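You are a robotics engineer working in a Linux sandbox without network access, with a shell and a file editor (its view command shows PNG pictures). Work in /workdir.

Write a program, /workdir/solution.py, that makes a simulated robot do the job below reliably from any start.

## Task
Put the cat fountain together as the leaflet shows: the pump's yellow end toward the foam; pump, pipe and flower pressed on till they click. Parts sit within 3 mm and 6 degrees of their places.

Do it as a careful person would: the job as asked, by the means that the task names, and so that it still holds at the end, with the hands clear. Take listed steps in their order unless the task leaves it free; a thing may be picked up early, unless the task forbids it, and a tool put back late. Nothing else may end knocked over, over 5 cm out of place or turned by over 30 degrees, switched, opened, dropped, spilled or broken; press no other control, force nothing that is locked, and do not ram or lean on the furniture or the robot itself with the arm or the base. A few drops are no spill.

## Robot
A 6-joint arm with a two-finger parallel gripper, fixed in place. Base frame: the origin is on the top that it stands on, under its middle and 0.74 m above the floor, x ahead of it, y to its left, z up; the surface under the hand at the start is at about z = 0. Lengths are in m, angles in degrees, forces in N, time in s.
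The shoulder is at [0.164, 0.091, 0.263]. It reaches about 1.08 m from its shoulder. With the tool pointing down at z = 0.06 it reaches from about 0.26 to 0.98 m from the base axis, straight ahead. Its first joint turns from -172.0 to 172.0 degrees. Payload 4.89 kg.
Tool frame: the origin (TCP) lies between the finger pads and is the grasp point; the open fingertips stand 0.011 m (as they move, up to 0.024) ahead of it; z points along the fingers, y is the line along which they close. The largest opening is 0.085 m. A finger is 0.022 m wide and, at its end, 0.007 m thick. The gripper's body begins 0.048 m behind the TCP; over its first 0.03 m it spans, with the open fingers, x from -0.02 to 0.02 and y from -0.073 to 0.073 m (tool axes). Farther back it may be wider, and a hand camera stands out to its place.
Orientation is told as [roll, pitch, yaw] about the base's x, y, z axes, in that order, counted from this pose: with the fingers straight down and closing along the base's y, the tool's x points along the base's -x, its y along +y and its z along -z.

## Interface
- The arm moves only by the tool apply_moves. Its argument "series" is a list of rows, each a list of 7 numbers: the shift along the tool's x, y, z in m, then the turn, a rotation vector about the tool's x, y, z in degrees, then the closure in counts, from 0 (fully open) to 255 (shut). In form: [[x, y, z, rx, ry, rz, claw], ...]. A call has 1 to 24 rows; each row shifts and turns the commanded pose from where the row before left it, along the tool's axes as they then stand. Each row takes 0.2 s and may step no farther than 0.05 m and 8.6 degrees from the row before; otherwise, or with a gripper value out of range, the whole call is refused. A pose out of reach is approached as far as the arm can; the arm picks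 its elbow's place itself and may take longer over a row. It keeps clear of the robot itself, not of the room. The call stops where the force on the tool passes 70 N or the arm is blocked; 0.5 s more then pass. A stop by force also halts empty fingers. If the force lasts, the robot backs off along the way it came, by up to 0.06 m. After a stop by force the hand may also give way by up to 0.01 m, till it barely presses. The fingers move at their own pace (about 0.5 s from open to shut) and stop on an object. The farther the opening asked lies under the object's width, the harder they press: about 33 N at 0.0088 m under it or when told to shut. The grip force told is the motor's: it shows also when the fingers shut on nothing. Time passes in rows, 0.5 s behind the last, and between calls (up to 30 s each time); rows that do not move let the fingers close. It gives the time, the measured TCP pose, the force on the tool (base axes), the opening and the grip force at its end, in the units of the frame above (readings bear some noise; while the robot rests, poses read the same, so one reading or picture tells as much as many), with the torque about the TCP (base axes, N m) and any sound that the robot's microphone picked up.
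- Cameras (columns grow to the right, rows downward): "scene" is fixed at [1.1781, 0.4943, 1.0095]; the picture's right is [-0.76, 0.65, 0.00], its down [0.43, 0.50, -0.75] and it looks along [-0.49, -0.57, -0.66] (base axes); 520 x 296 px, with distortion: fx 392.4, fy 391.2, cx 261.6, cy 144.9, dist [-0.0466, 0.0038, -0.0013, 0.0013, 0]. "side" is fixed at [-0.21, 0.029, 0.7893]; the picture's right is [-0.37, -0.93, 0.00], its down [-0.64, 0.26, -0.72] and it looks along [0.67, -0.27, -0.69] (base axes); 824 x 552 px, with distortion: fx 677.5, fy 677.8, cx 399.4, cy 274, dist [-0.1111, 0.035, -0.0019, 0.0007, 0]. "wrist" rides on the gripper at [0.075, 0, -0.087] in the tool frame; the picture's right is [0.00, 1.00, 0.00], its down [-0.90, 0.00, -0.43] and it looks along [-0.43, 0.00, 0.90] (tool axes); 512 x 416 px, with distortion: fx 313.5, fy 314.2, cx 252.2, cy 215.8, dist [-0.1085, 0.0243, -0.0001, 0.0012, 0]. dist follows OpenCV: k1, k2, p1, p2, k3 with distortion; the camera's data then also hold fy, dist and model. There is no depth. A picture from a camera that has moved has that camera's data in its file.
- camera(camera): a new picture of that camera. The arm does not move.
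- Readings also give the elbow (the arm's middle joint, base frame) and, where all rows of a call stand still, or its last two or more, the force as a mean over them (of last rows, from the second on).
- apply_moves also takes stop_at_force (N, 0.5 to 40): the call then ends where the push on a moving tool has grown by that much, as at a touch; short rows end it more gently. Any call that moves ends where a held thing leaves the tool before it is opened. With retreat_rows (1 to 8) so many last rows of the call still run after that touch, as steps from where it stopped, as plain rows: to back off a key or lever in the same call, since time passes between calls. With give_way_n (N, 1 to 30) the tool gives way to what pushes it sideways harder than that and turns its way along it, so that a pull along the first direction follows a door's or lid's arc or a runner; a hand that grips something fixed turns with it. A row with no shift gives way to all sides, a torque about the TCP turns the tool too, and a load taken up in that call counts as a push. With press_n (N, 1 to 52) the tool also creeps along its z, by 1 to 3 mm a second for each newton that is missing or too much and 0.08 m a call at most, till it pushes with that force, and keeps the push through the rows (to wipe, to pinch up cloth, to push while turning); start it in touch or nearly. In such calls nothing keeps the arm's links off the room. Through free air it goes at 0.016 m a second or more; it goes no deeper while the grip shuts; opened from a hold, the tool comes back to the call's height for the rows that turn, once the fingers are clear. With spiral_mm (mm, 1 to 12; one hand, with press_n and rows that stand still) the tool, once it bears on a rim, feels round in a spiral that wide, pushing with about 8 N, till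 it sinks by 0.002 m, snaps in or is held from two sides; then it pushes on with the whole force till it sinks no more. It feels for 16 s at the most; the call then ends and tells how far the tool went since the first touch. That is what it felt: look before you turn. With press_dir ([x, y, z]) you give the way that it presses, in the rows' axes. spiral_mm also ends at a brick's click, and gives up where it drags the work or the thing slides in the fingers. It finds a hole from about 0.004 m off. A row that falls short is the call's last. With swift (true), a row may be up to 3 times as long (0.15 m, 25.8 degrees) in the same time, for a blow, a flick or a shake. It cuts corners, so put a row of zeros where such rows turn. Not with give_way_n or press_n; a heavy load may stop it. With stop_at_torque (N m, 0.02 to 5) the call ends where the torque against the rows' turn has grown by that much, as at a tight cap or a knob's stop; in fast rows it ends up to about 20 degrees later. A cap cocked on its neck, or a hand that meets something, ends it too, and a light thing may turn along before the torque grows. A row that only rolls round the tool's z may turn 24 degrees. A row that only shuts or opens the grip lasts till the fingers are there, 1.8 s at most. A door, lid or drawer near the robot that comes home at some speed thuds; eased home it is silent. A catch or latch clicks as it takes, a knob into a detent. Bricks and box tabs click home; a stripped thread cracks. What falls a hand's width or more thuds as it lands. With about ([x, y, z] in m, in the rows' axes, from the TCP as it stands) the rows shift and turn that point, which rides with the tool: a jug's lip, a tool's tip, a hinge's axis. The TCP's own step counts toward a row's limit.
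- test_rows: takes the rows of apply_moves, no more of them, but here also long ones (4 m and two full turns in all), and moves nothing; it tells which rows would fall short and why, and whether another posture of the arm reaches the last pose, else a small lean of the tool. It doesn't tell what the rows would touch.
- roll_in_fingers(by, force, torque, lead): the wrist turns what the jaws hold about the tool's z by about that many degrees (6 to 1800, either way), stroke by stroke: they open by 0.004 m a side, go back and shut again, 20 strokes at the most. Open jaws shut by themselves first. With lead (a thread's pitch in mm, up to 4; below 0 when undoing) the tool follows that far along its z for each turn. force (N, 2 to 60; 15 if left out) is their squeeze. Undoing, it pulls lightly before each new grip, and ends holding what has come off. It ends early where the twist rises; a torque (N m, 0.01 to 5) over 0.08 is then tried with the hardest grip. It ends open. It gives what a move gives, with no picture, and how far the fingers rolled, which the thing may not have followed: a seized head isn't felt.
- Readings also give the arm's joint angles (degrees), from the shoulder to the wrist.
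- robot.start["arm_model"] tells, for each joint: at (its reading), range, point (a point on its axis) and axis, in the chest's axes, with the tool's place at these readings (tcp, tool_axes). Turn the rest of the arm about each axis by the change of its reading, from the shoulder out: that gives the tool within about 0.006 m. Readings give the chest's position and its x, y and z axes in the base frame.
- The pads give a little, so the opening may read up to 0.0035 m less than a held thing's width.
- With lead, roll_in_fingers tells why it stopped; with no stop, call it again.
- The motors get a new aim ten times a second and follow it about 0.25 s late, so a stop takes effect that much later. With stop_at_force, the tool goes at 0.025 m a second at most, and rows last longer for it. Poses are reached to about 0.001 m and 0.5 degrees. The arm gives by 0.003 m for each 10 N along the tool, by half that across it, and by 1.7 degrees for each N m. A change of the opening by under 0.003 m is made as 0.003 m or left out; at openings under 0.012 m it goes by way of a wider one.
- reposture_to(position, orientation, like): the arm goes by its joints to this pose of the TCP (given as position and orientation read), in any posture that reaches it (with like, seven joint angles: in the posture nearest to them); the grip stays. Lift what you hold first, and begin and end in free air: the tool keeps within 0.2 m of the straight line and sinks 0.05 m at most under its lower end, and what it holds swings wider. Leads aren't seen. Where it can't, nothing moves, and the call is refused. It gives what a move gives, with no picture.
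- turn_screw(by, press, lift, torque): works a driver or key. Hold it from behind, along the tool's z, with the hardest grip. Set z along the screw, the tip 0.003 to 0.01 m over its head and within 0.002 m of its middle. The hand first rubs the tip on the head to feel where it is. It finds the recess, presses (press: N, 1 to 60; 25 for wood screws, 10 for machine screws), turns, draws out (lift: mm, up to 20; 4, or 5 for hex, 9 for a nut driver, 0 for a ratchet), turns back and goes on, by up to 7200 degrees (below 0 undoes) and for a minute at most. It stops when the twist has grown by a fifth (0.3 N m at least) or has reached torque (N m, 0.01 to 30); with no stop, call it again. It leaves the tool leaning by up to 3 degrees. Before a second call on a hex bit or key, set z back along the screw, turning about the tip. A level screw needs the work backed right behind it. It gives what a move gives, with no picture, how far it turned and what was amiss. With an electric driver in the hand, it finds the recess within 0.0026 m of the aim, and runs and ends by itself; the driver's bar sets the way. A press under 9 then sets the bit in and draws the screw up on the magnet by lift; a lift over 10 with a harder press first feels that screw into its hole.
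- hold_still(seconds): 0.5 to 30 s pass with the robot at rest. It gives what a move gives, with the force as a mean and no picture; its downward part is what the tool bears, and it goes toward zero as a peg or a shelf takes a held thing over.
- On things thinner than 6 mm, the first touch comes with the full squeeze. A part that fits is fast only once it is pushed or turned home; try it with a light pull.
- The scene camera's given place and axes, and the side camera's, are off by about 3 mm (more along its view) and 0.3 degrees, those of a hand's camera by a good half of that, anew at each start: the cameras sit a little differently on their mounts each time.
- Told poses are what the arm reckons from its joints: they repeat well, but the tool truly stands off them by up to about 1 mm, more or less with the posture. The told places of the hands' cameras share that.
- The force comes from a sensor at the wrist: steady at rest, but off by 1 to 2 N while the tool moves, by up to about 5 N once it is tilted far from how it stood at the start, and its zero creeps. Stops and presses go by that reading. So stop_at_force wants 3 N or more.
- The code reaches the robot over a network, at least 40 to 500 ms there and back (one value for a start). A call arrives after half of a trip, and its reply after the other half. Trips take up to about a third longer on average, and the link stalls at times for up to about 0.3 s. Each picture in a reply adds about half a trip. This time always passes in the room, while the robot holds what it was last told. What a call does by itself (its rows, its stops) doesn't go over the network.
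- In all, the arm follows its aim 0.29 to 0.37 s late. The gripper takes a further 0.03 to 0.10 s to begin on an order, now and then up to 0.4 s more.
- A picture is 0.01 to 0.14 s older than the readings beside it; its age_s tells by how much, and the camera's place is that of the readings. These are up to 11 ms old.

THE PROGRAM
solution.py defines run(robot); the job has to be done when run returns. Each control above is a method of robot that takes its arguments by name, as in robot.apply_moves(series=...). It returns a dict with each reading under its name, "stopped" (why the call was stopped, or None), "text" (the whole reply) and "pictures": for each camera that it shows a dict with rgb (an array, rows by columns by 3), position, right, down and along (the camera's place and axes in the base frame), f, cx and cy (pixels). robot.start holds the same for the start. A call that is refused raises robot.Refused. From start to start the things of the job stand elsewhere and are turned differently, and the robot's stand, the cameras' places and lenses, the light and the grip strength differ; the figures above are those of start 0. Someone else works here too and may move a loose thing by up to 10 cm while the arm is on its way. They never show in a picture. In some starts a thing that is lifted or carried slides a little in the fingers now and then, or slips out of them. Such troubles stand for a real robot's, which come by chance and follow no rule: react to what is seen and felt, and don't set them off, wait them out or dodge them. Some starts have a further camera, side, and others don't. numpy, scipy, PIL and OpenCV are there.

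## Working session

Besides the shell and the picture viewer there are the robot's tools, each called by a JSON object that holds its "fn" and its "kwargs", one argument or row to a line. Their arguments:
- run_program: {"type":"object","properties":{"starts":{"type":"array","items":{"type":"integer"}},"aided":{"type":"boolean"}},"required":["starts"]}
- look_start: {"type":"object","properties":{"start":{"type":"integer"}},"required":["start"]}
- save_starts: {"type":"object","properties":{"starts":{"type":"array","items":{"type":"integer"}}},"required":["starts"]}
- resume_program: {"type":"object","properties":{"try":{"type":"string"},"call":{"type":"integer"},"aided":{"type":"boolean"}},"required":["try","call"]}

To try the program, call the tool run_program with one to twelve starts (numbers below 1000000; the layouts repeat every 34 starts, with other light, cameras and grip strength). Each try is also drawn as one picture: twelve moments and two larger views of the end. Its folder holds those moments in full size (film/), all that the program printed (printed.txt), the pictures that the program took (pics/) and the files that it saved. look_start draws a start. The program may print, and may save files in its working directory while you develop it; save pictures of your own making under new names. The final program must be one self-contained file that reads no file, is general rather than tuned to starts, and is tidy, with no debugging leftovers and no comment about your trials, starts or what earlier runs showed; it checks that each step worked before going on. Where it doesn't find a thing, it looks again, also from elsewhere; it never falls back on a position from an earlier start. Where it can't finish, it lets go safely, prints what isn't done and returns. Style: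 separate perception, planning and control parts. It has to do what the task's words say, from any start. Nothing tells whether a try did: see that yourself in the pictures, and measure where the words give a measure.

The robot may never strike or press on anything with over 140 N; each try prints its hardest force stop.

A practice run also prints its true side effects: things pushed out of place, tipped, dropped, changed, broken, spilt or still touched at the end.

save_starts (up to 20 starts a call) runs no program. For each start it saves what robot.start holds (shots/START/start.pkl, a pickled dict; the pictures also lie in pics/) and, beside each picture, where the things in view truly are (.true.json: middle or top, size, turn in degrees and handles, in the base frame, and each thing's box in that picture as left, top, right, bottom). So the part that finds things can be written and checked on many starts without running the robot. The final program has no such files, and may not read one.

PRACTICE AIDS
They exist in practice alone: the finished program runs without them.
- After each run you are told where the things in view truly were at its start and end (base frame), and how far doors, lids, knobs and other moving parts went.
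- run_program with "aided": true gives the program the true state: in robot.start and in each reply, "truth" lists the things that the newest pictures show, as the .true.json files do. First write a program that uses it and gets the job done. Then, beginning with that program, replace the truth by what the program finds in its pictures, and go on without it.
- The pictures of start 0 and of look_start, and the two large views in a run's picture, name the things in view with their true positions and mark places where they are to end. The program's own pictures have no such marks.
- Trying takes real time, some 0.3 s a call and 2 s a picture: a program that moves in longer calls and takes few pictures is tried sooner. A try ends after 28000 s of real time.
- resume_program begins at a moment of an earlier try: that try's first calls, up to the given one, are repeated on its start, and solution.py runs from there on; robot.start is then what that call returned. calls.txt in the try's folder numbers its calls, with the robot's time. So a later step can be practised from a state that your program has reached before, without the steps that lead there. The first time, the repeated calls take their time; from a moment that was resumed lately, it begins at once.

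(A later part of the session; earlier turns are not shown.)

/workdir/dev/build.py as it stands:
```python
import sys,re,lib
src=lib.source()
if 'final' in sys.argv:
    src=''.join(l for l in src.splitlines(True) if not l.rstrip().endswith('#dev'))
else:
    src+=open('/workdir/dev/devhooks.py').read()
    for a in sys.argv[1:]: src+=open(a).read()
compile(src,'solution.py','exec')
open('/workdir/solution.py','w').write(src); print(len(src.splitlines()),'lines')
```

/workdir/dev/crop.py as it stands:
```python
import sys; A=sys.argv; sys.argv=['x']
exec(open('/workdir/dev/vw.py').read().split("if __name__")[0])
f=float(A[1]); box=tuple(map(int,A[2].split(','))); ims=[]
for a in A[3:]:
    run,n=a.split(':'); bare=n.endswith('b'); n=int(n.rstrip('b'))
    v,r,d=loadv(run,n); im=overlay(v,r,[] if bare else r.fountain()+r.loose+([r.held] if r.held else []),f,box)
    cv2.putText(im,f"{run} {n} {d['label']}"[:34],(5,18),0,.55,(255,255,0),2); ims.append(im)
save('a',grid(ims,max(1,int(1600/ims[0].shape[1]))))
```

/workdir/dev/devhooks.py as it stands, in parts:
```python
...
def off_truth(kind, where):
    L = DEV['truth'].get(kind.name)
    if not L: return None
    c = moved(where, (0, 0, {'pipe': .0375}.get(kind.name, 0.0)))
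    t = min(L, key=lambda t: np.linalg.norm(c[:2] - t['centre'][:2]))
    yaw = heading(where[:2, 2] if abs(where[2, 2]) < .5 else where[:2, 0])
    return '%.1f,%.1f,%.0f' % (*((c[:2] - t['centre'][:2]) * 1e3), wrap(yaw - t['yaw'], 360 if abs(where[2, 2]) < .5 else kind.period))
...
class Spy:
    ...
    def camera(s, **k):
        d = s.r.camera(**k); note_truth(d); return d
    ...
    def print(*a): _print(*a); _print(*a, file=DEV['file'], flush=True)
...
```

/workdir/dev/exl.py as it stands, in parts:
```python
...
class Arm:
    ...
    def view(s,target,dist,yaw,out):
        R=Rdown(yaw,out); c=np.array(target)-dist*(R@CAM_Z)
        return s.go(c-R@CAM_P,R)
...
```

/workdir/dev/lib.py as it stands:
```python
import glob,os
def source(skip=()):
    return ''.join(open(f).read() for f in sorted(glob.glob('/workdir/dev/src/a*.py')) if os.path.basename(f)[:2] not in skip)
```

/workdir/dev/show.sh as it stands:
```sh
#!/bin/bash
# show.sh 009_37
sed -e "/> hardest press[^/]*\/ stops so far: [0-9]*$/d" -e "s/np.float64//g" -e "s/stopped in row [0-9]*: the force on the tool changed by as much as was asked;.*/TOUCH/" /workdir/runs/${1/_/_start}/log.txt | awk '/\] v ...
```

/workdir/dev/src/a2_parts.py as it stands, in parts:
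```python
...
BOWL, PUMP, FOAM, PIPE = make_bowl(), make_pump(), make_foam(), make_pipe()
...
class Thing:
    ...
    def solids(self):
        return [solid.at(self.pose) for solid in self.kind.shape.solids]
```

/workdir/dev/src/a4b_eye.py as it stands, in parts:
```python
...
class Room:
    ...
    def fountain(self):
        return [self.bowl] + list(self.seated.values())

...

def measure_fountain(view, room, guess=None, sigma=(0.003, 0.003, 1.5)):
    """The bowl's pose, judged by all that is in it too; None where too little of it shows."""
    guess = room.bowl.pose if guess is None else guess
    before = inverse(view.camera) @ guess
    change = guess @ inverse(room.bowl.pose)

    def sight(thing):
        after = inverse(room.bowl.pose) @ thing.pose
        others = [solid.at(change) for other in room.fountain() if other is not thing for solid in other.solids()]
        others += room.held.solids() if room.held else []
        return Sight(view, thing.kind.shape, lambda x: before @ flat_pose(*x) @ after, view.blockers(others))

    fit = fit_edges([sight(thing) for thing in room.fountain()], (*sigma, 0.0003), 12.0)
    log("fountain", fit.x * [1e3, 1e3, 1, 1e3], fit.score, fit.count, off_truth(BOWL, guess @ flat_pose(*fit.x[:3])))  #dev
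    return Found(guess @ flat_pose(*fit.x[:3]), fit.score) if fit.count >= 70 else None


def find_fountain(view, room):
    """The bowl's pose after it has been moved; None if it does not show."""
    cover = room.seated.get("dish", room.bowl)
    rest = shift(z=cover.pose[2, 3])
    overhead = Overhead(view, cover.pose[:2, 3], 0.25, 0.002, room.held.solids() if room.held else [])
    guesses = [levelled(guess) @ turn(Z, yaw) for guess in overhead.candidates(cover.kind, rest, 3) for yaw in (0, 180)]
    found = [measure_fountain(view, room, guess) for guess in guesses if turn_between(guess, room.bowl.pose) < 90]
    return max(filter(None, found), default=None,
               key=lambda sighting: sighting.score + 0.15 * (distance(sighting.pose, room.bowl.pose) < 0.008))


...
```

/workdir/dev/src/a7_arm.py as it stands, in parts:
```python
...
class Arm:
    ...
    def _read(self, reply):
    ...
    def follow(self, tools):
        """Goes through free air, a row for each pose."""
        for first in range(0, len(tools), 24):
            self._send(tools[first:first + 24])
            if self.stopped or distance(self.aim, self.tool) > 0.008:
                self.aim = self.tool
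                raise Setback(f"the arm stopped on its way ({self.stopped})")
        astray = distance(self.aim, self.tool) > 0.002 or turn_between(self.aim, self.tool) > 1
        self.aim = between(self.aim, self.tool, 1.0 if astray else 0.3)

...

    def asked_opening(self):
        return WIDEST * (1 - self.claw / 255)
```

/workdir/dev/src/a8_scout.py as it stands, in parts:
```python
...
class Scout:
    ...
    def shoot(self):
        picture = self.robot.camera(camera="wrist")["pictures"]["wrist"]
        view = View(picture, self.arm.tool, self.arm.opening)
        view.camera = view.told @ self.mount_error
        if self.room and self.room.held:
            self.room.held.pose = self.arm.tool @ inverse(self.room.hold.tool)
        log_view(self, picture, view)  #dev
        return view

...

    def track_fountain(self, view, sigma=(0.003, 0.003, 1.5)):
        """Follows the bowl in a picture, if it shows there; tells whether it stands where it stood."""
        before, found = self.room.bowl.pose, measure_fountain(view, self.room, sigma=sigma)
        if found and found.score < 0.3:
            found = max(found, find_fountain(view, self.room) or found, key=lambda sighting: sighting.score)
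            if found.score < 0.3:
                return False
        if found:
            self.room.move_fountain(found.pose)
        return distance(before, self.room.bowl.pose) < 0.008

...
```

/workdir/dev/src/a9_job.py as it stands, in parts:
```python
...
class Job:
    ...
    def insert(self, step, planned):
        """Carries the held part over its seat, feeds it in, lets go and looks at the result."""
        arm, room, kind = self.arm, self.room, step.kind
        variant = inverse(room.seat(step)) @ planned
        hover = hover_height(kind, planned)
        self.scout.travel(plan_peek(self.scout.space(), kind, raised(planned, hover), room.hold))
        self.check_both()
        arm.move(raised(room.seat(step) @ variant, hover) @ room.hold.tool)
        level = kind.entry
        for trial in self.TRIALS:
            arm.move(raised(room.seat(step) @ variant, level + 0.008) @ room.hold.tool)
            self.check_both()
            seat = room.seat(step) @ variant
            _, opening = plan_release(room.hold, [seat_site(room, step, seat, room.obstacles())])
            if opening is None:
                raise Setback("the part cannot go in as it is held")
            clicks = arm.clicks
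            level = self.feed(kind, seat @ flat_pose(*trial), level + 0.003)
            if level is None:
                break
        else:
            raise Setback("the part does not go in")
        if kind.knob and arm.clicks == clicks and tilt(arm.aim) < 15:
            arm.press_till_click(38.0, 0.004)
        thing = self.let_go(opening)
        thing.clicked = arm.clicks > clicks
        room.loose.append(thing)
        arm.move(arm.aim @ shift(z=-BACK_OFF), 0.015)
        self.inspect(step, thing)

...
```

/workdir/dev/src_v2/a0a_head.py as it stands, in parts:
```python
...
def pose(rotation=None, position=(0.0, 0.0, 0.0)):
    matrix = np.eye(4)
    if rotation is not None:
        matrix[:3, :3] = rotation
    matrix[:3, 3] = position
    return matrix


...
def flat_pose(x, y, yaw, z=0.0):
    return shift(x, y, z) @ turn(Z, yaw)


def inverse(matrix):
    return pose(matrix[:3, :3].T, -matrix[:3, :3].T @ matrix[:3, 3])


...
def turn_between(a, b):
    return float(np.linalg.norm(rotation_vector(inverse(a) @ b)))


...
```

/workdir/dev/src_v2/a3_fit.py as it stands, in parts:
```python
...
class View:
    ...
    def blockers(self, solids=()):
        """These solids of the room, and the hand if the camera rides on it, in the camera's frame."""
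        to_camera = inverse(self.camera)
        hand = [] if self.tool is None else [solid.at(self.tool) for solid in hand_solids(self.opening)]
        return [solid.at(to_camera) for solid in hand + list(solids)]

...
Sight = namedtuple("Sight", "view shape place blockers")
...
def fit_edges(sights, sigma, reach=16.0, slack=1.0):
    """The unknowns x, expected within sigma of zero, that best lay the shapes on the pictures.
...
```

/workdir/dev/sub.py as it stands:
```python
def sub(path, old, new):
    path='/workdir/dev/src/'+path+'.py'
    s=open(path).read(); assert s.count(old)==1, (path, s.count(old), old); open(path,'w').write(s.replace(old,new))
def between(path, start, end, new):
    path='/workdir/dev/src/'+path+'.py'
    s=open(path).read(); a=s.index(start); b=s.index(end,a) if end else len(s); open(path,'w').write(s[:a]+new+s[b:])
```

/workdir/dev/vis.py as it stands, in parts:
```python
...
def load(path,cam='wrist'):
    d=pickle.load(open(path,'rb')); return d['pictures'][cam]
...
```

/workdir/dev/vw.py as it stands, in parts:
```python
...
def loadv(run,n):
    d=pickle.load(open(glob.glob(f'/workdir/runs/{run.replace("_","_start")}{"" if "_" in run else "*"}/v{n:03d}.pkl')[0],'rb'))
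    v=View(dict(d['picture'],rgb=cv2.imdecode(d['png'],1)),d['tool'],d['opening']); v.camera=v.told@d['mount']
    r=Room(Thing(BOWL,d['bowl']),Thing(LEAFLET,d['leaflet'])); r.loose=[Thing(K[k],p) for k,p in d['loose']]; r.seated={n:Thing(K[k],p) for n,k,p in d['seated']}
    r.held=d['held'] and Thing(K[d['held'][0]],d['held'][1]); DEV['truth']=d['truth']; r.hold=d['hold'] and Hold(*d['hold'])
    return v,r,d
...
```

View /workdir/dev/a.png

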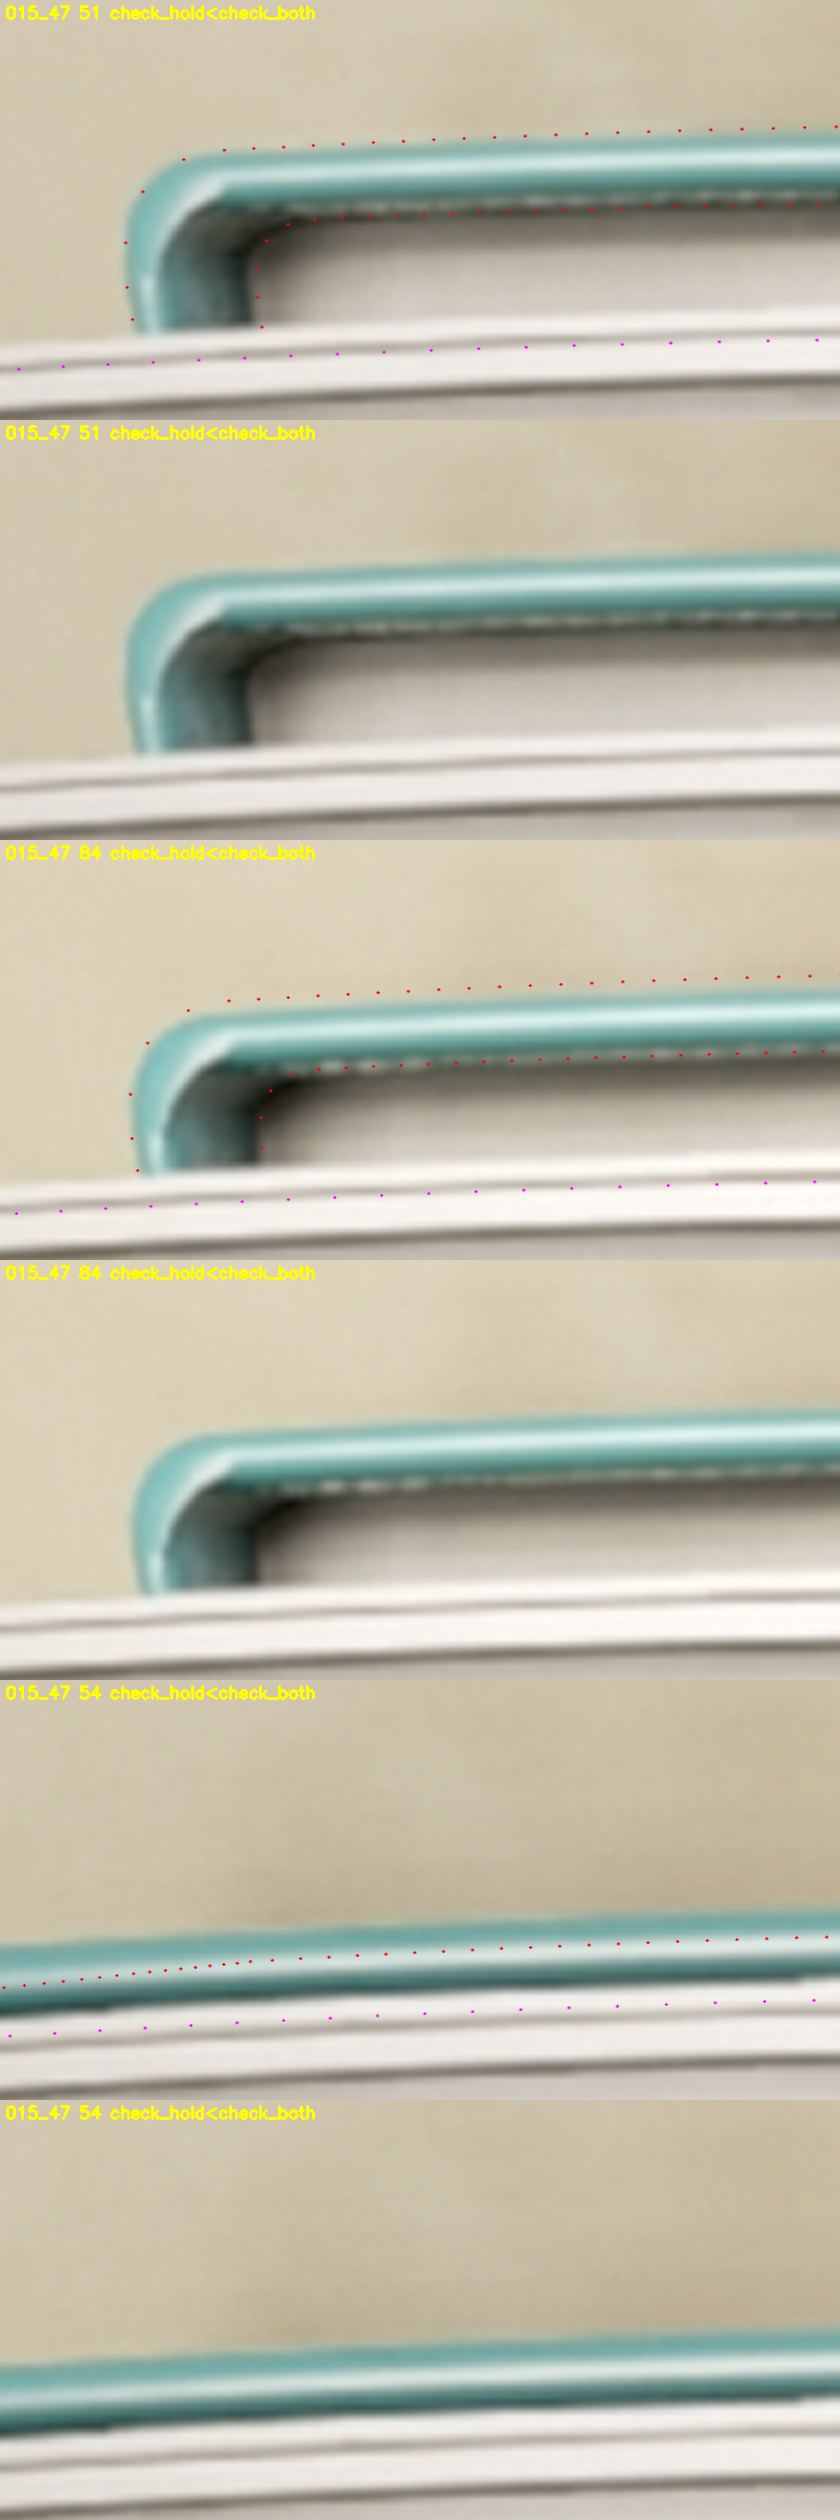

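```bash
cd /workdir/dev && cat > t_sliver.py <<'E'
from vw import *
import re
np.set_printoptions(suppress=True,precision=1)
def log(*a): pass
def fit(view, room, sigma, reach):
    guess=room.bowl.pose; before = inverse(view.camera) @ guess
    def sight(thing):
        after = inverse(room.bowl.pose) @ thing.pose
        others = [solid for other in room.fountain() if other is not thing for solid in other.solids()]
        others += room.held.solids() if room.held else []
        return Sight(view, thing.kind.shape, lambda x: before @ flat_pose(*x) @ after, view.blockers(others))
    return fit_edges([sight(thing) for thing in room.fountain()], (*sigma, 0.0003), reach)
for run in sorted(sum((glob.glob(f'/workdir/runs/{p}_start*') for p in sys.argv[2:]),[])):
    name=run.split('/')[-1].replace('_start','_'); n=0
    for f in sorted(glob.glob(run+'/v*.pkl')):
        d=pickle.load(open(f,'rb'))
        if not d['held'] or d['held'][0]!=sys.argv[1] or 'check_both' not in d['label']: continue
        n+=1
        if n>2: break
        v,r,d=loadv(name,int(f[-7:-4]))
        s=f'{name} {f[-7:-4]} prior {off_truth(BOWL,r.bowl.pose):12}'
        for sg,reach in (((0.0007,0.0007,0.3),4.0),((0.003,0.003,1.5),12.0)):
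            F=fit(v,r,sg,reach); s+=f' | {F.x[:3]*(1e3,1e3,1)} {F.score:.2f} {F.count:3d} {off_truth(BOWL,r.bowl.pose@flat_pose(*F.x[:3])):12}'
        print(s,flush=True)
E
python3 t_sliver.py dish 010 011 015; python3 t_sliver.py holder 011 015; for r in ../runs/01[015]_*; do echo $(basename $r) $(grep -c "touch dish" $r/log.txt) $(grep -c "touch holder" $r/log.txt); done
```

```text
011_41 049 prior -0.6,-1.1,0  | [-0.  -0.2 -0.1] 0.71 137 -0.6,-0.9,0  | [-0.  -0.2 -0.1] 0.71 137 -0.6,-0.9,0 
011_41 050 prior -0.6,-0.9,0  | [0. 0. 0.] 0.00   0 -0.6,-0.9,0  | [0. 0. 0.] 0.00   0 -0.6,-0.9,0 
011_42 082 prior 0.7,-0.1,-1  | [-0.1  0.2 -0. ] 0.72 140 0.5,-0.1,-1  | [-0.2  0.2 -0. ] 0.72 140 0.4,-0.2,-1 
011_42 083 prior 0.4,-0.2,-1  | [-0.  -0.2  0.2] 0.73 104 0.6,-0.3,-0  | [-0.2 -0.2  0.2] 0.74 104 0.5,-0.5,-0 
011_43 053 prior -0.1,0.1,0   | [-0.4 -0.2  0.1] 0.77 135 -0.3,0.5,0   | [-0.6 -0.2  0.1] 0.78 135 -0.3,0.8,0  
011_43 054 prior -0.3,0.8,0   | [0. 0. 0.] 0.00   0 -0.3,0.8,0   | [0. 0. 0.] 0.00   0 -0.3,0.8,0  
011_44 064 prior 0.7,-0.1,1   | [-0.   0.5  0.1] 0.90  60 1.1,0.3,1    | [0. 0. 0.] 0.00   0 0.7,-0.1,1  
011_44 065 prior 0.7,-0.1,1   | [0. 0. 0.] 0.00   0 0.7,-0.1,1   | [0. 0. 0.] 0.00   0 0.7,-0.1,1  
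015_34 112 prior 1.1,-0.3,1   | [-0.1 -0.2 -0.1] 0.80 136 1.0,-0.5,1   | [-0.1 -0.2 -0.1] 0.80 136 1.0,-0.5,1  
015_34 113 prior 1.0,-0.5,1   | [0. 0. 0.] 0.00   0 1.0,-0.5,1   | [0. 0. 0.] 0.00   0 1.0,-0.5,1  
015_35 050 prior -0.7,-0.7,0  | [-0.1 -0.4  0.1] 0.75 139 -0.5,-0.3,0  | [-0.2 -0.4  0.1] 0.75 139 -0.5,-0.3,0 
015_35 051 prior -0.5,-0.3,0  | [-0.  -0.2  0. ] 0.59 104 -0.4,-0.1,0  | [-0.1 -0.3  0.1] 0.59 104 -0.3,-0.0,0 
015_44 047 prior 0.1,0.3,0    | [-0.3  0.2  0.2] 0.65 144 0.0,0.7,0    | [-0.5  0.3  0.2] 0.66 144 -0.1,0.8,0  
015_44 048 prior -0.1,0.8,0   | [0. 0. 0.] 0.00   0 -0.1,0.8,0   | [0. 0. 0.] 0.00   0 -0.1,0.8,0  
015_45 047 prior 0.9,1.2,1    | [ 0.1 -0.2  0. ] 0.67 216 1.2,1.3,1    | [ 0.1 -0.3  0. ] 0.67 216 1.2,1.3,1   
015_45 048 prior 1.2,1.3,1    | [-0.  -0.2 -0.2] 0.53 103 1.4,1.3,1    | [-0.  -0.2 -0.2] 0.53 103 1.3,1.3,1   
015_46 056 prior 0.6,-0.4,-0  | [-0.1 -0.3 -0. ] 0.65 137 0.6,-0.7,-0  | [-0.1 -0.3 -0. ] 0.65 137 0.6,-0.7,-0 
015_46 057 prior 0.6,-0.7,-0  | [0. 0. 0.] 0.00   0 0.6,-0.7,-0  | [0. 0. 0.] 0.00   0 0.6,-0.7,-0 
015_47 051 prior -0.8,-0.5,0  | [ 0.   0.5 -0.2] 0.46 138 -0.9,0.0,0   | [-0.6  3.5  0.1] 0.69 133 -1.6,3.0,0  
015_47 052 prior -1.7,3.0,0   | [ 0.   0.7 -0.5] 0.66 102 -1.7,3.7,-0  | [-0.  0. -0.] 0.00   0 -1.7,3.0,0  
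015_48 062 prior 0.2,0.3,-0   | [-0.1  0.3 -0. ] 0.55 139 0.0,0.6,-0   | [-0.2  0.3 -0.1] 0.55 139 -0.0,0.6,-0 
015_48 063 prior -0.0,0.6,-0  | [0.  0.  0.2] 0.64 103 -0.0,0.6,-0  | [0.2 0.  0.3] 0.65 103 0.2,0.6,-0  
011_41 031 prior -0.5,-0.4,0  | [ 0.1  0.7 -0.1] 0.82  76 -0.6,-1.0,0  | [ 0.1  0.7 -0.1] 0.82  76 -0.6,-1.1,0 
011_41 032 prior -0.6,-1.1,0  | [ 0.  -0.1 -0. ] 0.74 168 -0.6,-1.0,0  | [-0.2 -0.1 -0. ] 0.74 168 -0.5,-1.0,0 
011_42 061 prior 1.3,-0.3,-0  | [-0.3  0.3  0. ] 0.79  76 0.9,-0.5,-0  | [-0.5  0.3  0. ] 0.79  76 0.8,-0.6,-0 
011_42 062 prior 0.8,-0.6,-0  | [ 0.2 -0.5  0. ] 0.68 168 1.3,-0.7,-0  | [ 0.5 -0.5  0. ] 0.69 168 1.4,-0.4,-0 
011_43 035 prior 0.6,0.3,0    | [ 0.6  0.3 -0.3] 0.64  75 0.9,-0.3,-0  | [ 0.3 -0.5  0.3] 0.80  76 0.1,0.0,0   
011_43 036 prior 0.1,0.0,0    | [-0.1 -0.6  0. ] 0.63 168 -0.5,0.1,0   | [-0.1 -0.7  0. ] 0.63 168 -0.6,0.1,0  
011_44 029 prior 0.3,0.0,-0   | [ 0.2  0.5 -0.1] 0.83  76 0.7,0.2,-0   | [ 0.3  0.5 -0.1] 0.83  76 0.8,0.2,-0  
011_44 030 prior 0.8,0.2,-0   | [ 0. -0.  0.] 0.79 168 0.8,0.1,-0   | [-1. -0.  0.] 0.80 168 0.1,0.8,-0  
015_34 094 prior 1.0,-0.0,1   | [-0.1  0.3 -0.1] 0.70  76 1.0,0.3,1    | [-0.2  0.3 -0.1] 0.70  76 0.9,0.4,1   
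015_34 095 prior 0.9,0.4,1    | [-0.   0.   0.2] 0.62 166 0.9,0.4,1    | [0.  0.  0.2] 0.62 166 0.9,0.4,1   
015_35 032 prior -0.6,-0.4,0  | [-0.  -0.1  0. ] 0.82  76 -0.6,-0.3,0  | [-0.  -0.1  0. ] 0.82  76 -0.6,-0.3,0 
015_35 033 prior -0.6,-0.3,0  | [ 0.   0.2 -0. ] 0.62 168 -0.6,-0.5,0  | [ 0.   0.2 -0. ] 0.62 168 -0.6,-0.5,0 
015_44 029 prior -0.6,-0.1,-0 | [ 0.1  0.6 -0. ] 0.83  76 -0.1,0.3,-0  | [ 0.2  0.7 -0. ] 0.83  76 -0.0,0.2,-0 
015_44 030 prior -0.0,0.2,-0  | [-0.   0.2  0.1] 0.81 168 0.1,0.4,-0   | [-0.   0.2  0.1] 0.81 168 0.1,0.4,0   
015_45 029 prior 0.8,2.0,1    | [-0.6 -0.7  0.1] 0.81  75 1.5,1.4,1    | [-0.8 -0.7  0.1] 0.83  75 1.5,1.2,1   
015_45 030 prior 1.5,1.2,1    | [-0.   0.3 -0. ] 0.70 168 1.2,1.2,1    | [-0.1  0.4 -0. ] 0.70 168 1.1,1.1,1   
015_46 032 prior 0.5,-0.3,-0  | [ 0.1 -0.1 -0. ] 0.78  76 0.6,-0.3,-0  | [ 0.2 -0.1  0. ] 0.78  76 0.7,-0.3,-0 
015_46 033 prior 0.7,-0.3,-0  | [ 0.  0. -0.] 0.65 166 0.7,-0.3,-0  | [ 0.1  0.  -0. ] 0.65 166 0.8,-0.3,-0 
015_47 033 prior -0.9,-0.4,0  | [-0.3  0.1 -0. ] 0.75  76 -1.2,-0.4,0  | [-0.3  0.1 -0. ] 0.75  76 -1.2,-0.4,0 
015_47 034 prior -1.2,-0.4,0  | [ 0.  -0.5 -0. ] 0.52 168 -1.2,-0.9,0  | [ 0.8 -0.7 -0. ] 0.54 167 -0.4,-1.0,0 
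015_48 042 prior -0.2,0.5,-0  | [-0.1 -0.   0.1] 0.76  76 -0.3,0.5,-0  | [-0.2 -0.   0.1] 0.76  76 -0.4,0.5,-0 
015_48 043 prior -0.4,0.5,-0  | [-0.1 -0.4 -0.1] 0.57 168 -0.5,0.0,-0  | [-0.1 -0.5 -0.1] 0.57 168 -0.5,-0.0,-0
010_start37 5 1
010_start40 0 1
010_start55 3 1
011_start34 0 0
011_start35 0 0
011_start41 1 1
011_start42 6 7
011_start43 1 1
011_start44 3 3
015_start34 1 1
015_start35 1 1
015_start42 0 0
015_start44 1 1
015_start45 1 1
015_start46 3 3
015_start47 112 1
015_start48 1 2
```

```bash
cd /workdir/dev && python3 - <<'E'
from sub import *
sub('a4b_eye','''def measure_fountain(view, room, guess=None, sigma=(0.003, 0.003, 1.5)):
    """The bowl's pose, judged by all that is in it too; None where too little of it shows."""
    guess = room.bowl.pose if guess is None else guess
''','''def measure_fountain(view, room, guess, rough=False):
    """The bowl's pose, judged by all that is in it too; None where too little of it shows.

    A mere strip of the rim is easily mixed up with its own highlight, so that only trims a good guess.
    """
''')
sub('a4b_eye','''    fit = fit_edges([sight(thing) for thing in room.fountain()], (*sigma, 0.0003), 12.0)
''','''    sights = [sight(thing) for thing in room.fountain()]
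    fit = fit_edges(sights, (0.0007, 0.0007, 0.3, 0.0003), 4.0)
    if rough or fit.count > 250:
        fit = fit_edges(sights, (0.003, 0.003, 1.5, 0.0003), 12.0)
''')
sub('a4b_eye','''    found = [measure_fountain(view, room, guess) for guess in guesses if turn_between(guess, room.bowl.pose) < 90]
''','''    found = [measure_fountain(view, room, guess, True) for guess in guesses if turn_between(guess, room.bowl.pose) < 90]
''')
sub('a8_scout','''    def track_fountain(self, view, sigma=(0.003, 0.003, 1.5)):''','''    def track_fountain(self, view):''')
sub('a8_scout','''measure_fountain(view, self.room, sigma=sigma)''','''measure_fountain(view, self.room, self.room.bowl.pose)''')
sub('a8_scout','''        picture = self.robot.camera(camera="wrist")["pictures"]["wrist"]
''','''        picture = self.arm.take_picture()
''')
sub('a7_arm','''        """Goes through free air, a row for each pose."""
''','''        """Goes through free air, a row for each pose, and comes to rest."""
        tools = tools + tools[-1:]
''')
sub('a7_arm','''    def asked_opening(self):''','''    def take_picture(self):
        reply = self.robot.camera(camera="wrist")
        self._read(reply)
        return reply["pictures"]["wrist"]

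    def asked_opening(self):''')
E
grep -n "self.robot\|sigma=" src/a8_scout.py src/a9_job.py; ./show.sh 015_34 | awk '/CHECK foam/{f=1} /PLAN filter holder/{f=0} f' | cut -c1-260
```

```text
src/a8_scout.py:9:        self.robot, self.arm = robot, arm
src/a8_scout.py:46:        views = [View(picture) for name, picture in self.robot.start["pictures"].items() if name != "wrist"]
[115] CHECK foam [ 0.23 -0.67  0.  ] [ 0.    0.   -0.48] 0.72 [ 0.75 -1.19 -0.79] [-2.45 -0.6  -1.  ] 0.79 False
pipe: there is no way to take the part there
v18 [120] spot []
[120] missing ['pipe']
v19 [124] spot []
[124] missing ['pipe']
v20 [128] spot []
[128] missing ['pipe']
v21 [135] leaflet [-0.2  -0.5   0.17] 0.78 140
[135] spot []
[135] missing ['pipe']
v22 [138] spot []
[138] missing ['pipe']
v23 [145] spot [('pipe', 0.23, '887.6,-309.1,118')]
[145] missing ['pipe']
v24 [150] spot []
[150] missing ['pipe']
v25 [157] leaflet [-0.76 -0.44  0.35] 0.71 183
[157] spot []
[157] missing ['pipe']
v26 [161] leaflet [ 1.82 -1.03 -0.18] 0.58 252
[161] spot []
[161] missing ['pipe']
v27 [168] spot []
[168] missing ['pipe']
v28 [173] spot []
[173] missing ['pipe']
v29 [180] spot []
[180] missing ['pipe']
v30 [184] spot [('pipe', 0.27, '136.5,-375.9,-111')]
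[184] missing ['pipe']
v31 [188] spot []
[188] missing ['pipe']
v32 [193] spot []
[193] missing ['pipe']
v33 [204] spot []
[204] missing ['pipe']
v34 [209] spot []
[209] missing ['pipe']
v35 [216] spot []
[216] missing ['pipe']
v36 [221] spot []
[221] missing ['pipe']
v37 [227] spot []
[227] missing ['pipe']
v38 [233] spot []
[233] missing ['pipe']
v39 [237] spot [('pipe', 0.3, '1.1,-1.6,-1'), ('pipe', 0.29, '5.8,-4.7,-176')]
[237] missing ['pipe']
v40 [243] spot []
[243] missing ['pipe']
v41 [249] spot []
[249] missing ['pipe']
v42 [257] spot [('pipe', 0.28, '0.3,-0.6,0')]
[257] missing ['pipe']
v43 [262] spot []
[262] missing ['pipe']
v44 [268] spot []
[268] missing ['pipe']
v45 [272] spot []
[272] missing ['pipe']
v46 [278] spot []
[278] missing ['pipe']
v47 [284] spot []
[284] missing ['pipe']
v48 [296] spot []
[296] missing ['pipe']
v49 [302] spot []
[302] missing ['pipe']
v50 [308] spot []
[308] missing ['pipe']
v51 [316] spot []
[316] missing ['pipe']
v52 [322] spot [('dish', 0.56, '2.1,-0.2,0')]
[322] missing ['pipe', 'holder', 'filter', 'filter', 'flower']
v53 [329] spot [('pipe', 0.3, '290.9,60.9,-83'), ('pipe', 0.28, '278.9,104.4,178'), ('pipe', 0.28, '224.7,128.8,6'), ('pipe', 0.27, '140.7,14.8,94'), ('pipe', 0.26, '289.3,65.7,-3'), ('holder', 0.7, '0.3,-0.2,-0'), ('flower', 0.73, '1.0,-0.5,0'), ('filter', 0.
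[329] missing ['filter']
v54 [341] spot [('pipe', 0.23, '1057.1,291.9,-3')]
[341] missing ['filter']
v55 [354] spot [('pipe', 0.28, '190.0,-43.9,-177'), ('holder', 0.67, '-0.8,-0.0,-0'), ('dish', 0.39, '-424.0,228.1,77'), ('dish', 0.3, '-428.2,218.1,78'), ('flower', 0.69, '0.7,0.5,1'), ('filter', 0.78, '-0.2,0.5,-0'), ('filter', 0.76, '0.5,0.7,0')]
[354] missing []
pipe: there is no way to take the part there
v56 [366] spot []
[366] missing ['pipe']
v57 [370] spot []
[370] missing ['pipe']
v58 [376] spot []
[376] missing ['pipe']
v59 [380] spot []
[380] missing ['pipe']
v60 [386] spot []
[386] missing ['pipe']
v61 [393] spot []
[393] missing ['pipe']
v62 [399] spot []
[399] missing ['pipe']
v63 [407] spot []
[407] missing ['pipe']
v64 [411] spot [('pipe', 0.3, '-0.1,-0.5,-0')]
[411] missing ['pipe']
v65 [417] spot []
[417] missing ['pipe']
v66 [422] spot []
[422] missing ['pipe']
v67 [428] spot []
[428] missing ['pipe']
v68 [433] spot []
[433] missing ['pipe']
v69 [437] spot []
[437] missing ['pipe']
v70 [444] spot []
[444] missing ['pipe']
v71 [449] spot []
[449] missing ['pipe']
v72 [456] spot [('pipe', 0.29, '2.8,-0.5,1')]
[456] missing ['pipe']
v73 [462] spot [('pipe', 0.25, '194.5,-334.2,-79')]
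[462] missing ['pipe']
v74 [467] spot []
[467] missing ['pipe']
v75 [472] spot []
[472] missing ['pipe']
v76 [476] spot []
[476] missing ['pipe']
v77 [481] spot []
[481] missing ['pipe']
v78 [487] spot []
[487] missing ['pipe']
v79 [492] spot []
[492] missing ['pipe']
v80 [496] spot [('pipe', 0.28, '1.6,-1.8,2'), ('pipe', 0.24, '-0.7,-3.2,-177')]
[496] missing ['pipe']
v81 [502] spot []
[502] missing ['pipe']
v82 [508] spot []
[508] missing ['pipe']
v83 [515] spot [('pipe', 0.33, '0.6,-0.8,-0')]
[515] missing []
[515] PLAN pipe True 2.54 55.0 37.6
v84 [521] lying pipe 0.31 0.2,-0.3,0 0.57
v85 [524] lying pipe 0.39 0.2,-0.3,-0 0.25
[530] gripped 0.02 0.02 31.5
v86 [532] held pipe fast [ 0.26 -0.03  0.  ] [ 0.   -0.   -0.08] [0.47 0.47 0.47 0.47 0.49]
v87 [537] held pipe fast [-0.56  0.64  0.06] [-0.02 -0.1  -0.07] [0.66 0.66 0.65 0.65 0.66]
[537] fountain [ 1.39  0.82  0.   -0.23] 0.61 489 2.2,-0.0,1
v88 [540] held pipe fast [-0.7   0.39 -0.03] [ 0.   -0.17 -0.04] [0.6  0.6  0.59 0.59 0.6 ]
[540] fountain [-0.17 -0.07 -0.1  -0.15] 0.53 455 2.0,-0.0,1
[544]    > TOUCH
[544] touch pipe [0.12 0.21 2.47] [-0.08 -0.19  0.13] [-0.7 -1.   1.2] True
v89 [548] fountain [ 0.02 -0.1   0.28 -0.13] 0.56 671 2.0,-0.1,1
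[548] CHECK pipe [ 1.63 -0.09  0.  ] [ 0.    0.   -0.19] 0.62 [-0.2  -0.25  2.07] [-0.26 -0.29 -0.06] 0.65 False
[556]    > TOUCH
[556] top 1.11
[557] push [-0.5 -0.4  5.2] 0.1
[559] push [-0.8  0.   9.7] 0.2
[560] push [-0.1 -0.3 14.2] 0.4
[561]    > heard: snap
[561] push [-3.4  1.8 17.8] 1.2
v90 [566] fountain [-0.97 -0.26 -0.11 -0.09] 0.67 629 1.0,-0.0,1
```

```bash
cd /workdir/dev && python3 build.py; ./show.sh 015_34 | grep -E "spot" | head -5 | cut -c1-330; python3 crop.py 1 0,0,512,416 015_34:39b 015_34:42b 015_34:64b 015_34:83b 015_34:84b 015_34:85b 015_34:53b 015_34:56 015_34:18; cat t_cols.py t_spot.py
```

```text
2041 lines
[23] spot [('pump', 0.75, '0.5,-0.0,-0'), ('pipe', 0.29, '307.3,94.5,-3'), ('pipe', 0.27, '284.7,105.6,-179'), ('foam', 0.82, '2.0,-1.6,2'), ('dish', 0.55, '1.3,-0.4,0')]
[31] spot [('pipe', 0.32, '222.7,129.5,7'), ('pipe', 0.28, '140.3,15.2,94'), ('pipe', 0.27, '276.4,105.0,177'), ('pipe', 0.27, '154.7,-24.2,-0'), ('pipe', 0.25, '184.9,109.9,-3'), ('foam', 0.78, '1.1,-0.4,1'), ('foam', 0.29, '-5.4,10.7,88'), ('foam', 0.27, '-15.2,4.7,3'), ('holder', 0.71, '-0.0,-0.1,-0'), ('flower', 0.77, '0.7,-
v18 [120] spot []
v19 [124] spot []
v20 [128] spot []
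import sys,glob,json; A=sys.argv; sys.argv=['x']
exec(open('/workdir/dev/vw.py').read().split("if __name__")[0])
CN='TEAL BLUE YELLOW GREEN DARK PALE GREY BARE'.split()
def chans(rgb):
    logs = np.log(rgb + 6)
    red, blue, light = logs[..., 0] - logs[..., 1], logs[..., 2] - logs[..., 1], logs[..., 1]
    table = (red > 0) & (red < 0.22) & (blue > -0.42) & (blue < -0.11) & (light > 3.8)
    usual = [np.median(channel[table]) for channel in (red, blue, light)] if table.mean() > 0.05 else (0.09, -0.24, 5.0)
    return red-usual[0],blue-usual[1],light-usual[2],usual,table.mean()
def true_pose(kind,t):
    c=t['centre']
    if kind is PIPE:
        if c[2]>0.03: return flat_pose(c[0],c[1],0)
        return flat_pose(c[0],c[1],t['yaw'])@kind.rests[0]
    return flat_pose(c[0],c[1],t['yaw'])
if __name__=='__main__':
  kind=K[A[1]]
  for pat in A[2:]:
   for path in sorted(glob.glob('/workdir/runs/'+pat.replace('_','_start')+'*')):
    run=path.split('/')[-1].replace('_start','_'); print('==',run); cnt=0
    for f in sorted(glob.glob(path+'/v*.pkl')):
        n=int(f[-7:-4]); d=pickle.load(open(f,'rb'))
        if not ('search' in d['label'] or 'confirm' in d['label']): continue
        if any(k==kind.name for _,k,_ in d['seated']) : break
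        if kind.name not in d['truth']: continue
        t=d['truth'][kind.name][0]
        if t['centre'][2]>0.045: continue
        v,r,d=loadv(run,n); P=true_pose(kind,t)
        r.loose=[x for x in r.loose if x.kind is not kind]
        if share_seen(v,kind.shape,P,r.screens())<.8: continue
        if np.linalg.norm(v.camera[:3,3]-P[:3,3])>0.6: continue
        F=refit(v,kind.shape,P,(.002,.002,.0004,.2,.2,2),r.screens(),slack=1.5 if kind.shape.turned else 1)
        R,B,L,usual,tm=chans(cv2.GaussianBlur(v.rgb,(0,0),.7)); W=F.pose
        if kind.shape.turned: W=W@turn(Z,heading(-(inverse(W)@v.camera)[:2,3]))
        s=''
        for col,spots in kind.shape.patches(W):
            px=v.project(moved(W,spots))[None]
            s+=' | %s %.2f r%.2f b%.2f l%.2f rgb%s'%(CN[col],lookup(v.colours[col],px).mean(),*[np.median(lookup(c.astype(np.float32),px)) for c in (R,B,L)],np.median(lookup(v.rgb,px)[0],axis=0).astype(int))
        print(n,d['label'][:7],'d%.2f'%np.linalg.norm(v.camera[:3,3]-P[:3,3]),'edge %.2f'%F.score,'tab',np.round(usual,2),'%.2f'%tm,s)
        cnt+=1
        if cnt>=7: break
import sys,glob,json; A=sys.argv; sys.argv=['x']
exec(open('/workdir/dev/vw.py').read().split("if __name__")[0])
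KS=[K[k] for k in A.pop(1).split(",")]
for pat in A[1:]:
  for path in sorted(glob.glob('/workdir/runs/'+pat.replace('_','_start')+'*')):
    run=path.split('/')[-1].replace('_start','_'); lv=[]; leaf=None; out=[]
    truth={}
    for n in range(1,16): truth.update({k:v for k,v in loadv(run,n)[2]['truth'].items() if k not in truth})
    for n in range(1,16):
        v,r,d=loadv(run,n)
        if 'search' not in d['label']:
            if n>4: break
            continue
        r.loose=[]
        if leaf is not None: r.leaflet.pose=leaf
        _l=log; log=lambda *a:None
        if share_seen(v, LEAFLET.shape, r.leaflet.pose)>.1: lv.append(v); leaf=r.leaflet.pose=measure_leaflet(lv,r)
        c=v.camera; point=c[:3,3]+c[:3,2]*(0.03-c[2,3])/c[2,2]
        DEV['truth']={**truth,**d['truth']}
        r.missing=lambda:KS
        S=spot_parts(v,r,point); log=_l; good={}; bad={}
        for s,t in S:
            o=off_truth(t.kind,t.pose); e=np.hypot(*map(float,o.split(',')[:2])) if o else 999
            D=good if e<8 and abs(float(o.split(',')[2]))<20 else bad
            if D is bad and not r.has_space_for(t): continue
            key=t.kind.name+('~' if D is bad and e<50 else '')
            D[key]=max(D.get(key,0),round(float(s),2))
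        out.append('%d T%s F%s'%(n,good,{k:s for k,s in bad.items() if s>.6*K[k.rstrip('~')].plain}))
    print(run,' | '.join(o for o in out if '{} F{}' not in o).replace("'",""),flush=True)
```

View /workdir/dev/a.png

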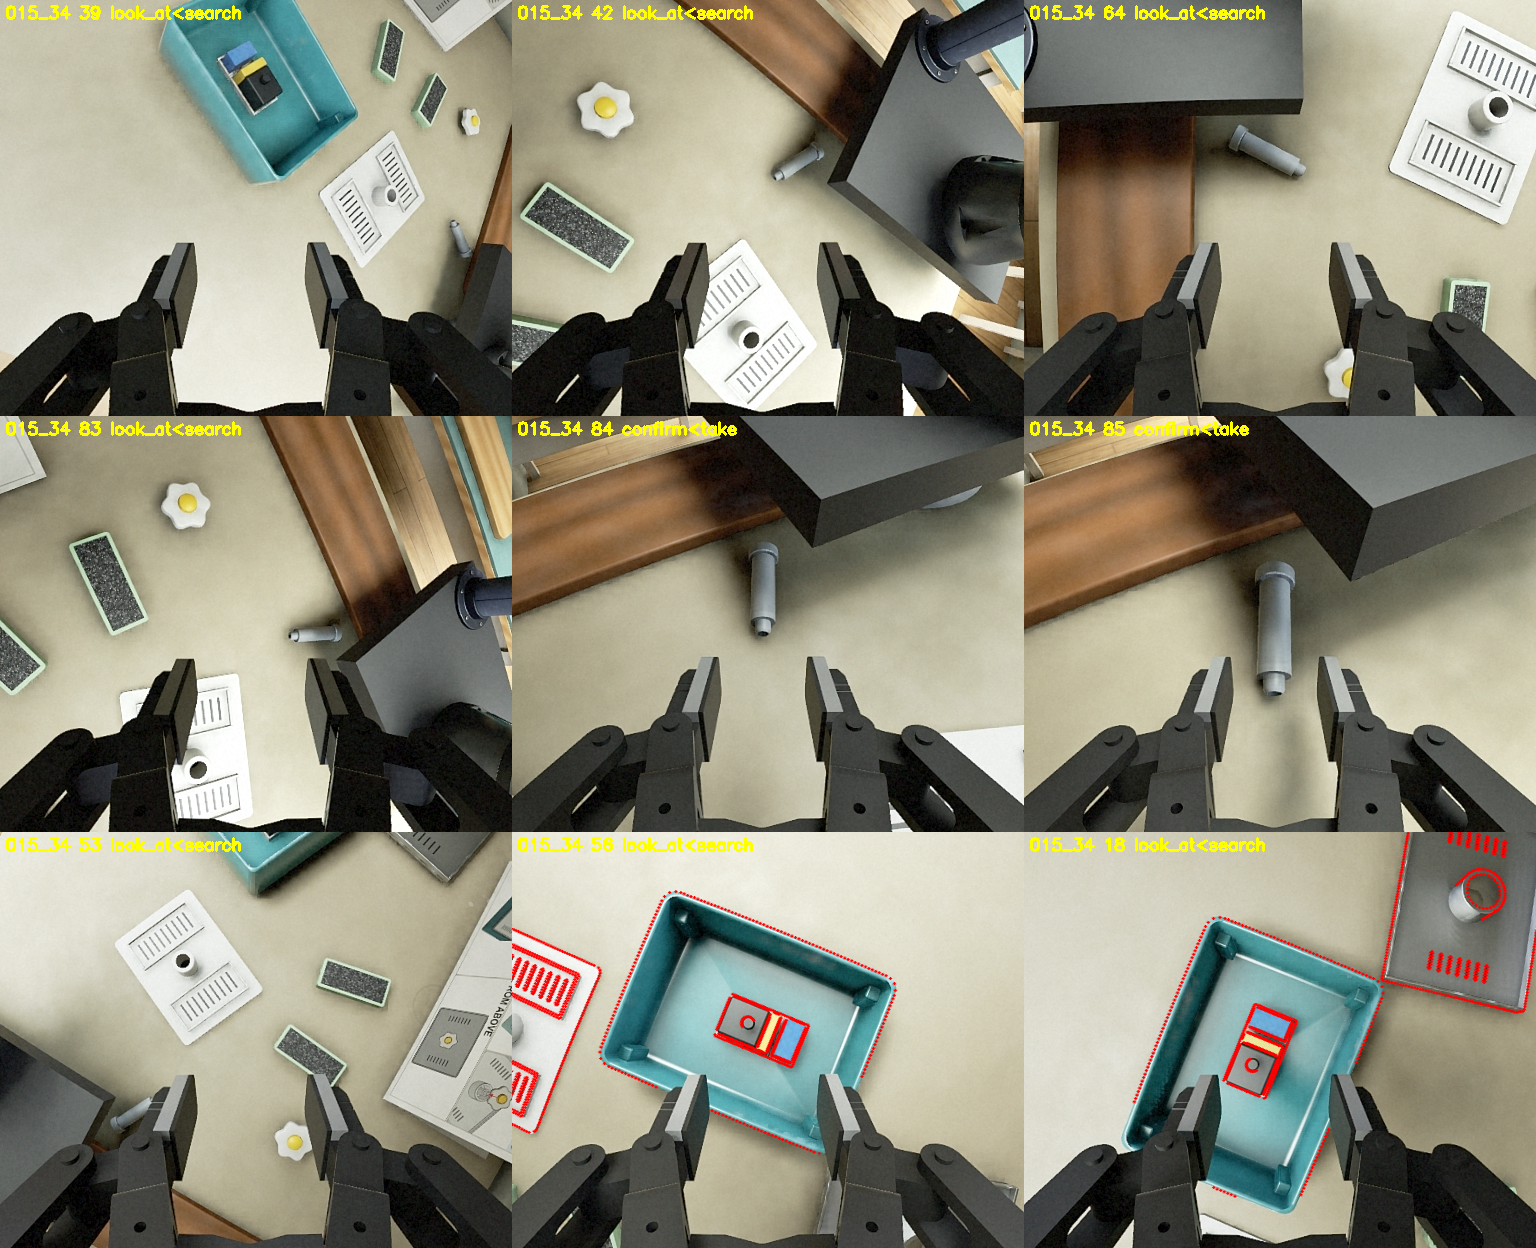

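```bash
cd /workdir/dev && sed -i 's/if cnt>=7: break/if cnt>=12: break/' t_cols.py && python3 t_cols.py pipe 015_34 | cut -c1-330; python3 t_spot.py pipe 015 011 | cut -c1-400
```

```text
== 015_34
28 look_at d0.32 edge 0.53 tab [ 0.03 -0.22  5.18] 0.42  | GREY 0.90 r-0.08 b0.19 l-0.61 rgb[82 90 88] | BARE 0.28 r0.04 b-0.10 l-1.24 rgb[44 44 30] | BARE 1.00 r-0.00 b-0.02 l-0.62 rgb[93 89 70]
42 look_at d0.43 edge 0.45 tab [ 0.04 -0.22  5.1 ] 0.43  | GREY 0.95 r-0.10 b0.20 l-0.44 rgb[ 92 101  99] | BARE 0.56 r0.03 b-0.05 l-1.01 rgb[60 53 36] | BARE 0.99 r-0.01 b-0.03 l-0.55 rgb[90 88 66]
55 look_at d0.50 edge 0.41 tab [ 0.05 -0.24  5.02] 0.48  | GREY 0.88 r-0.10 b0.18 l-0.74 rgb[61 67 60] | BARE 0.42 r0.01 b-0.06 l-1.07 rgb[46 46 32] | BARE 1.00 r-0.02 b-0.01 l-0.49 rgb[91 88 66]
64 look_at d0.31 edge 0.61 tab [ 0.03 -0.21  5.15] 0.39  | GREY 0.97 r-0.10 b0.20 l-0.54 rgb[86 95 95] | BARE 0.38 r0.06 b-0.11 l-1.25 rgb[45 43 31] | BARE 1.00 r-0.00 b-0.03 l-0.61 rgb[94 89 67]
83 look_at d0.45 edge 0.51 tab [ 0.04 -0.23  5.08] 0.46  | GREY 1.00 r-0.10 b0.22 l-0.36 rgb[ 98 108 112] | BARE 0.56 r0.01 b-0.04 l-0.95 rgb[64 56 37] | BARE 0.98 r-0.02 b-0.00 l-0.36 rgb[109 105  80]
84 confirm d0.26 edge 0.59 tab [ 0.03 -0.21  5.08] 0.50  | GREY 0.92 r-0.11 b0.22 l-0.43 rgb[ 89  98 100] | BARE 0.47 r0.05 b-0.08 l-1.32 rgb[39 35 25] | BARE 1.00 r0.00 b-0.02 l-0.95 rgb[60 55 43]
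85 confirm d0.19 edge 0.60 tab [ 0.03 -0.22  5.11] 0.45  | GREY 0.94 r-0.11 b0.22 l-0.45 rgb[ 86  99 101] | BARE 0.60 r0.04 b-0.11 l-1.09 rgb[54 50 32] | BARE 1.00 r-0.00 b-0.02 l-0.78 rgb[72 70 54]
015_34 4 T{} F{pipe: 0.28} | 5 T{} F{pipe: 0.32, pipe~: 0.22}
015_35 4 T{} F{pipe: 0.19} | 5 T{pipe: 0.44} F{pipe~: 0.35, pipe: 0.22} | 6 T{} F{pipe: 0.23}
015_42 4 T{pipe: 0.44} F{pipe~: 0.31, pipe: 0.28} | 6 T{pipe: 0.41} F{pipe~: 0.3} | 7 T{} F{pipe: 0.29}
015_44 4 T{} F{pipe~: 0.27, pipe: 0.25} | 5 T{pipe: 0.51} F{pipe~: 0.37, pipe: 0.31}
015_45 4 T{} F{pipe: 0.29} | 5 T{pipe: 0.57} F{pipe~: 0.39, pipe: 0.21}
015_46 4 T{} F{pipe: 0.27} | 5 T{pipe: 0.41} F{pipe: 0.34, pipe~: 0.29}
015_47 4 T{} F{pipe: 0.35} | 5 T{} F{pipe: 0.28}
015_48 4 T{} F{pipe: 0.25} | 5 T{pipe: 0.23} F{pipe: 0.27} | 6 T{} F{pipe: 0.25} | 8 T{} F{pipe: 0.28} | 10 T{pipe: 0.19} F{} | 15 T{} F{pipe: 0.2}
011_34 4 T{} F{pipe: 0.29} | 5 T{} F{pipe: 0.32, pipe~: 0.24}
011_35 5 T{pipe: 0.49} F{pipe~: 0.37}
011_41 4 T{} F{pipe: 0.26} | 5 T{pipe: 0.44} F{pipe~: 0.3, pipe: 0.22}
011_42 4 T{pipe: 0.45} F{pipe~: 0.31, pipe: 0.28} | 5 T{} F{pipe: 0.19} | 6 T{pipe: 0.43} F{pipe~: 0.3} | 7 T{} F{pipe: 0.28} | 9 T{} F{pipe: 0.19} | 11 T{} F{pipe: 0.21} | 12 T{} F{pipe: 0.26} | 14 T{pipe: 0.4} F{pipe: 0.27, pipe~: 0.25} | 15 T{} F{pipe: 0.2}
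011_43 4 T{} F{pipe: 0.28} | 5 T{pipe: 0.3} F{pipe~: 0.24} | 9 T{} F{pipe~: 0.27} | 12 T{pipe: 0.42} F{pipe~: 0.34}
011_44 4 T{} F{pipe~: 0.32, pipe: 0.24} | 5 T{pipe: 0.51} F{pipe~: 0.35, pipe: 0.32}
```

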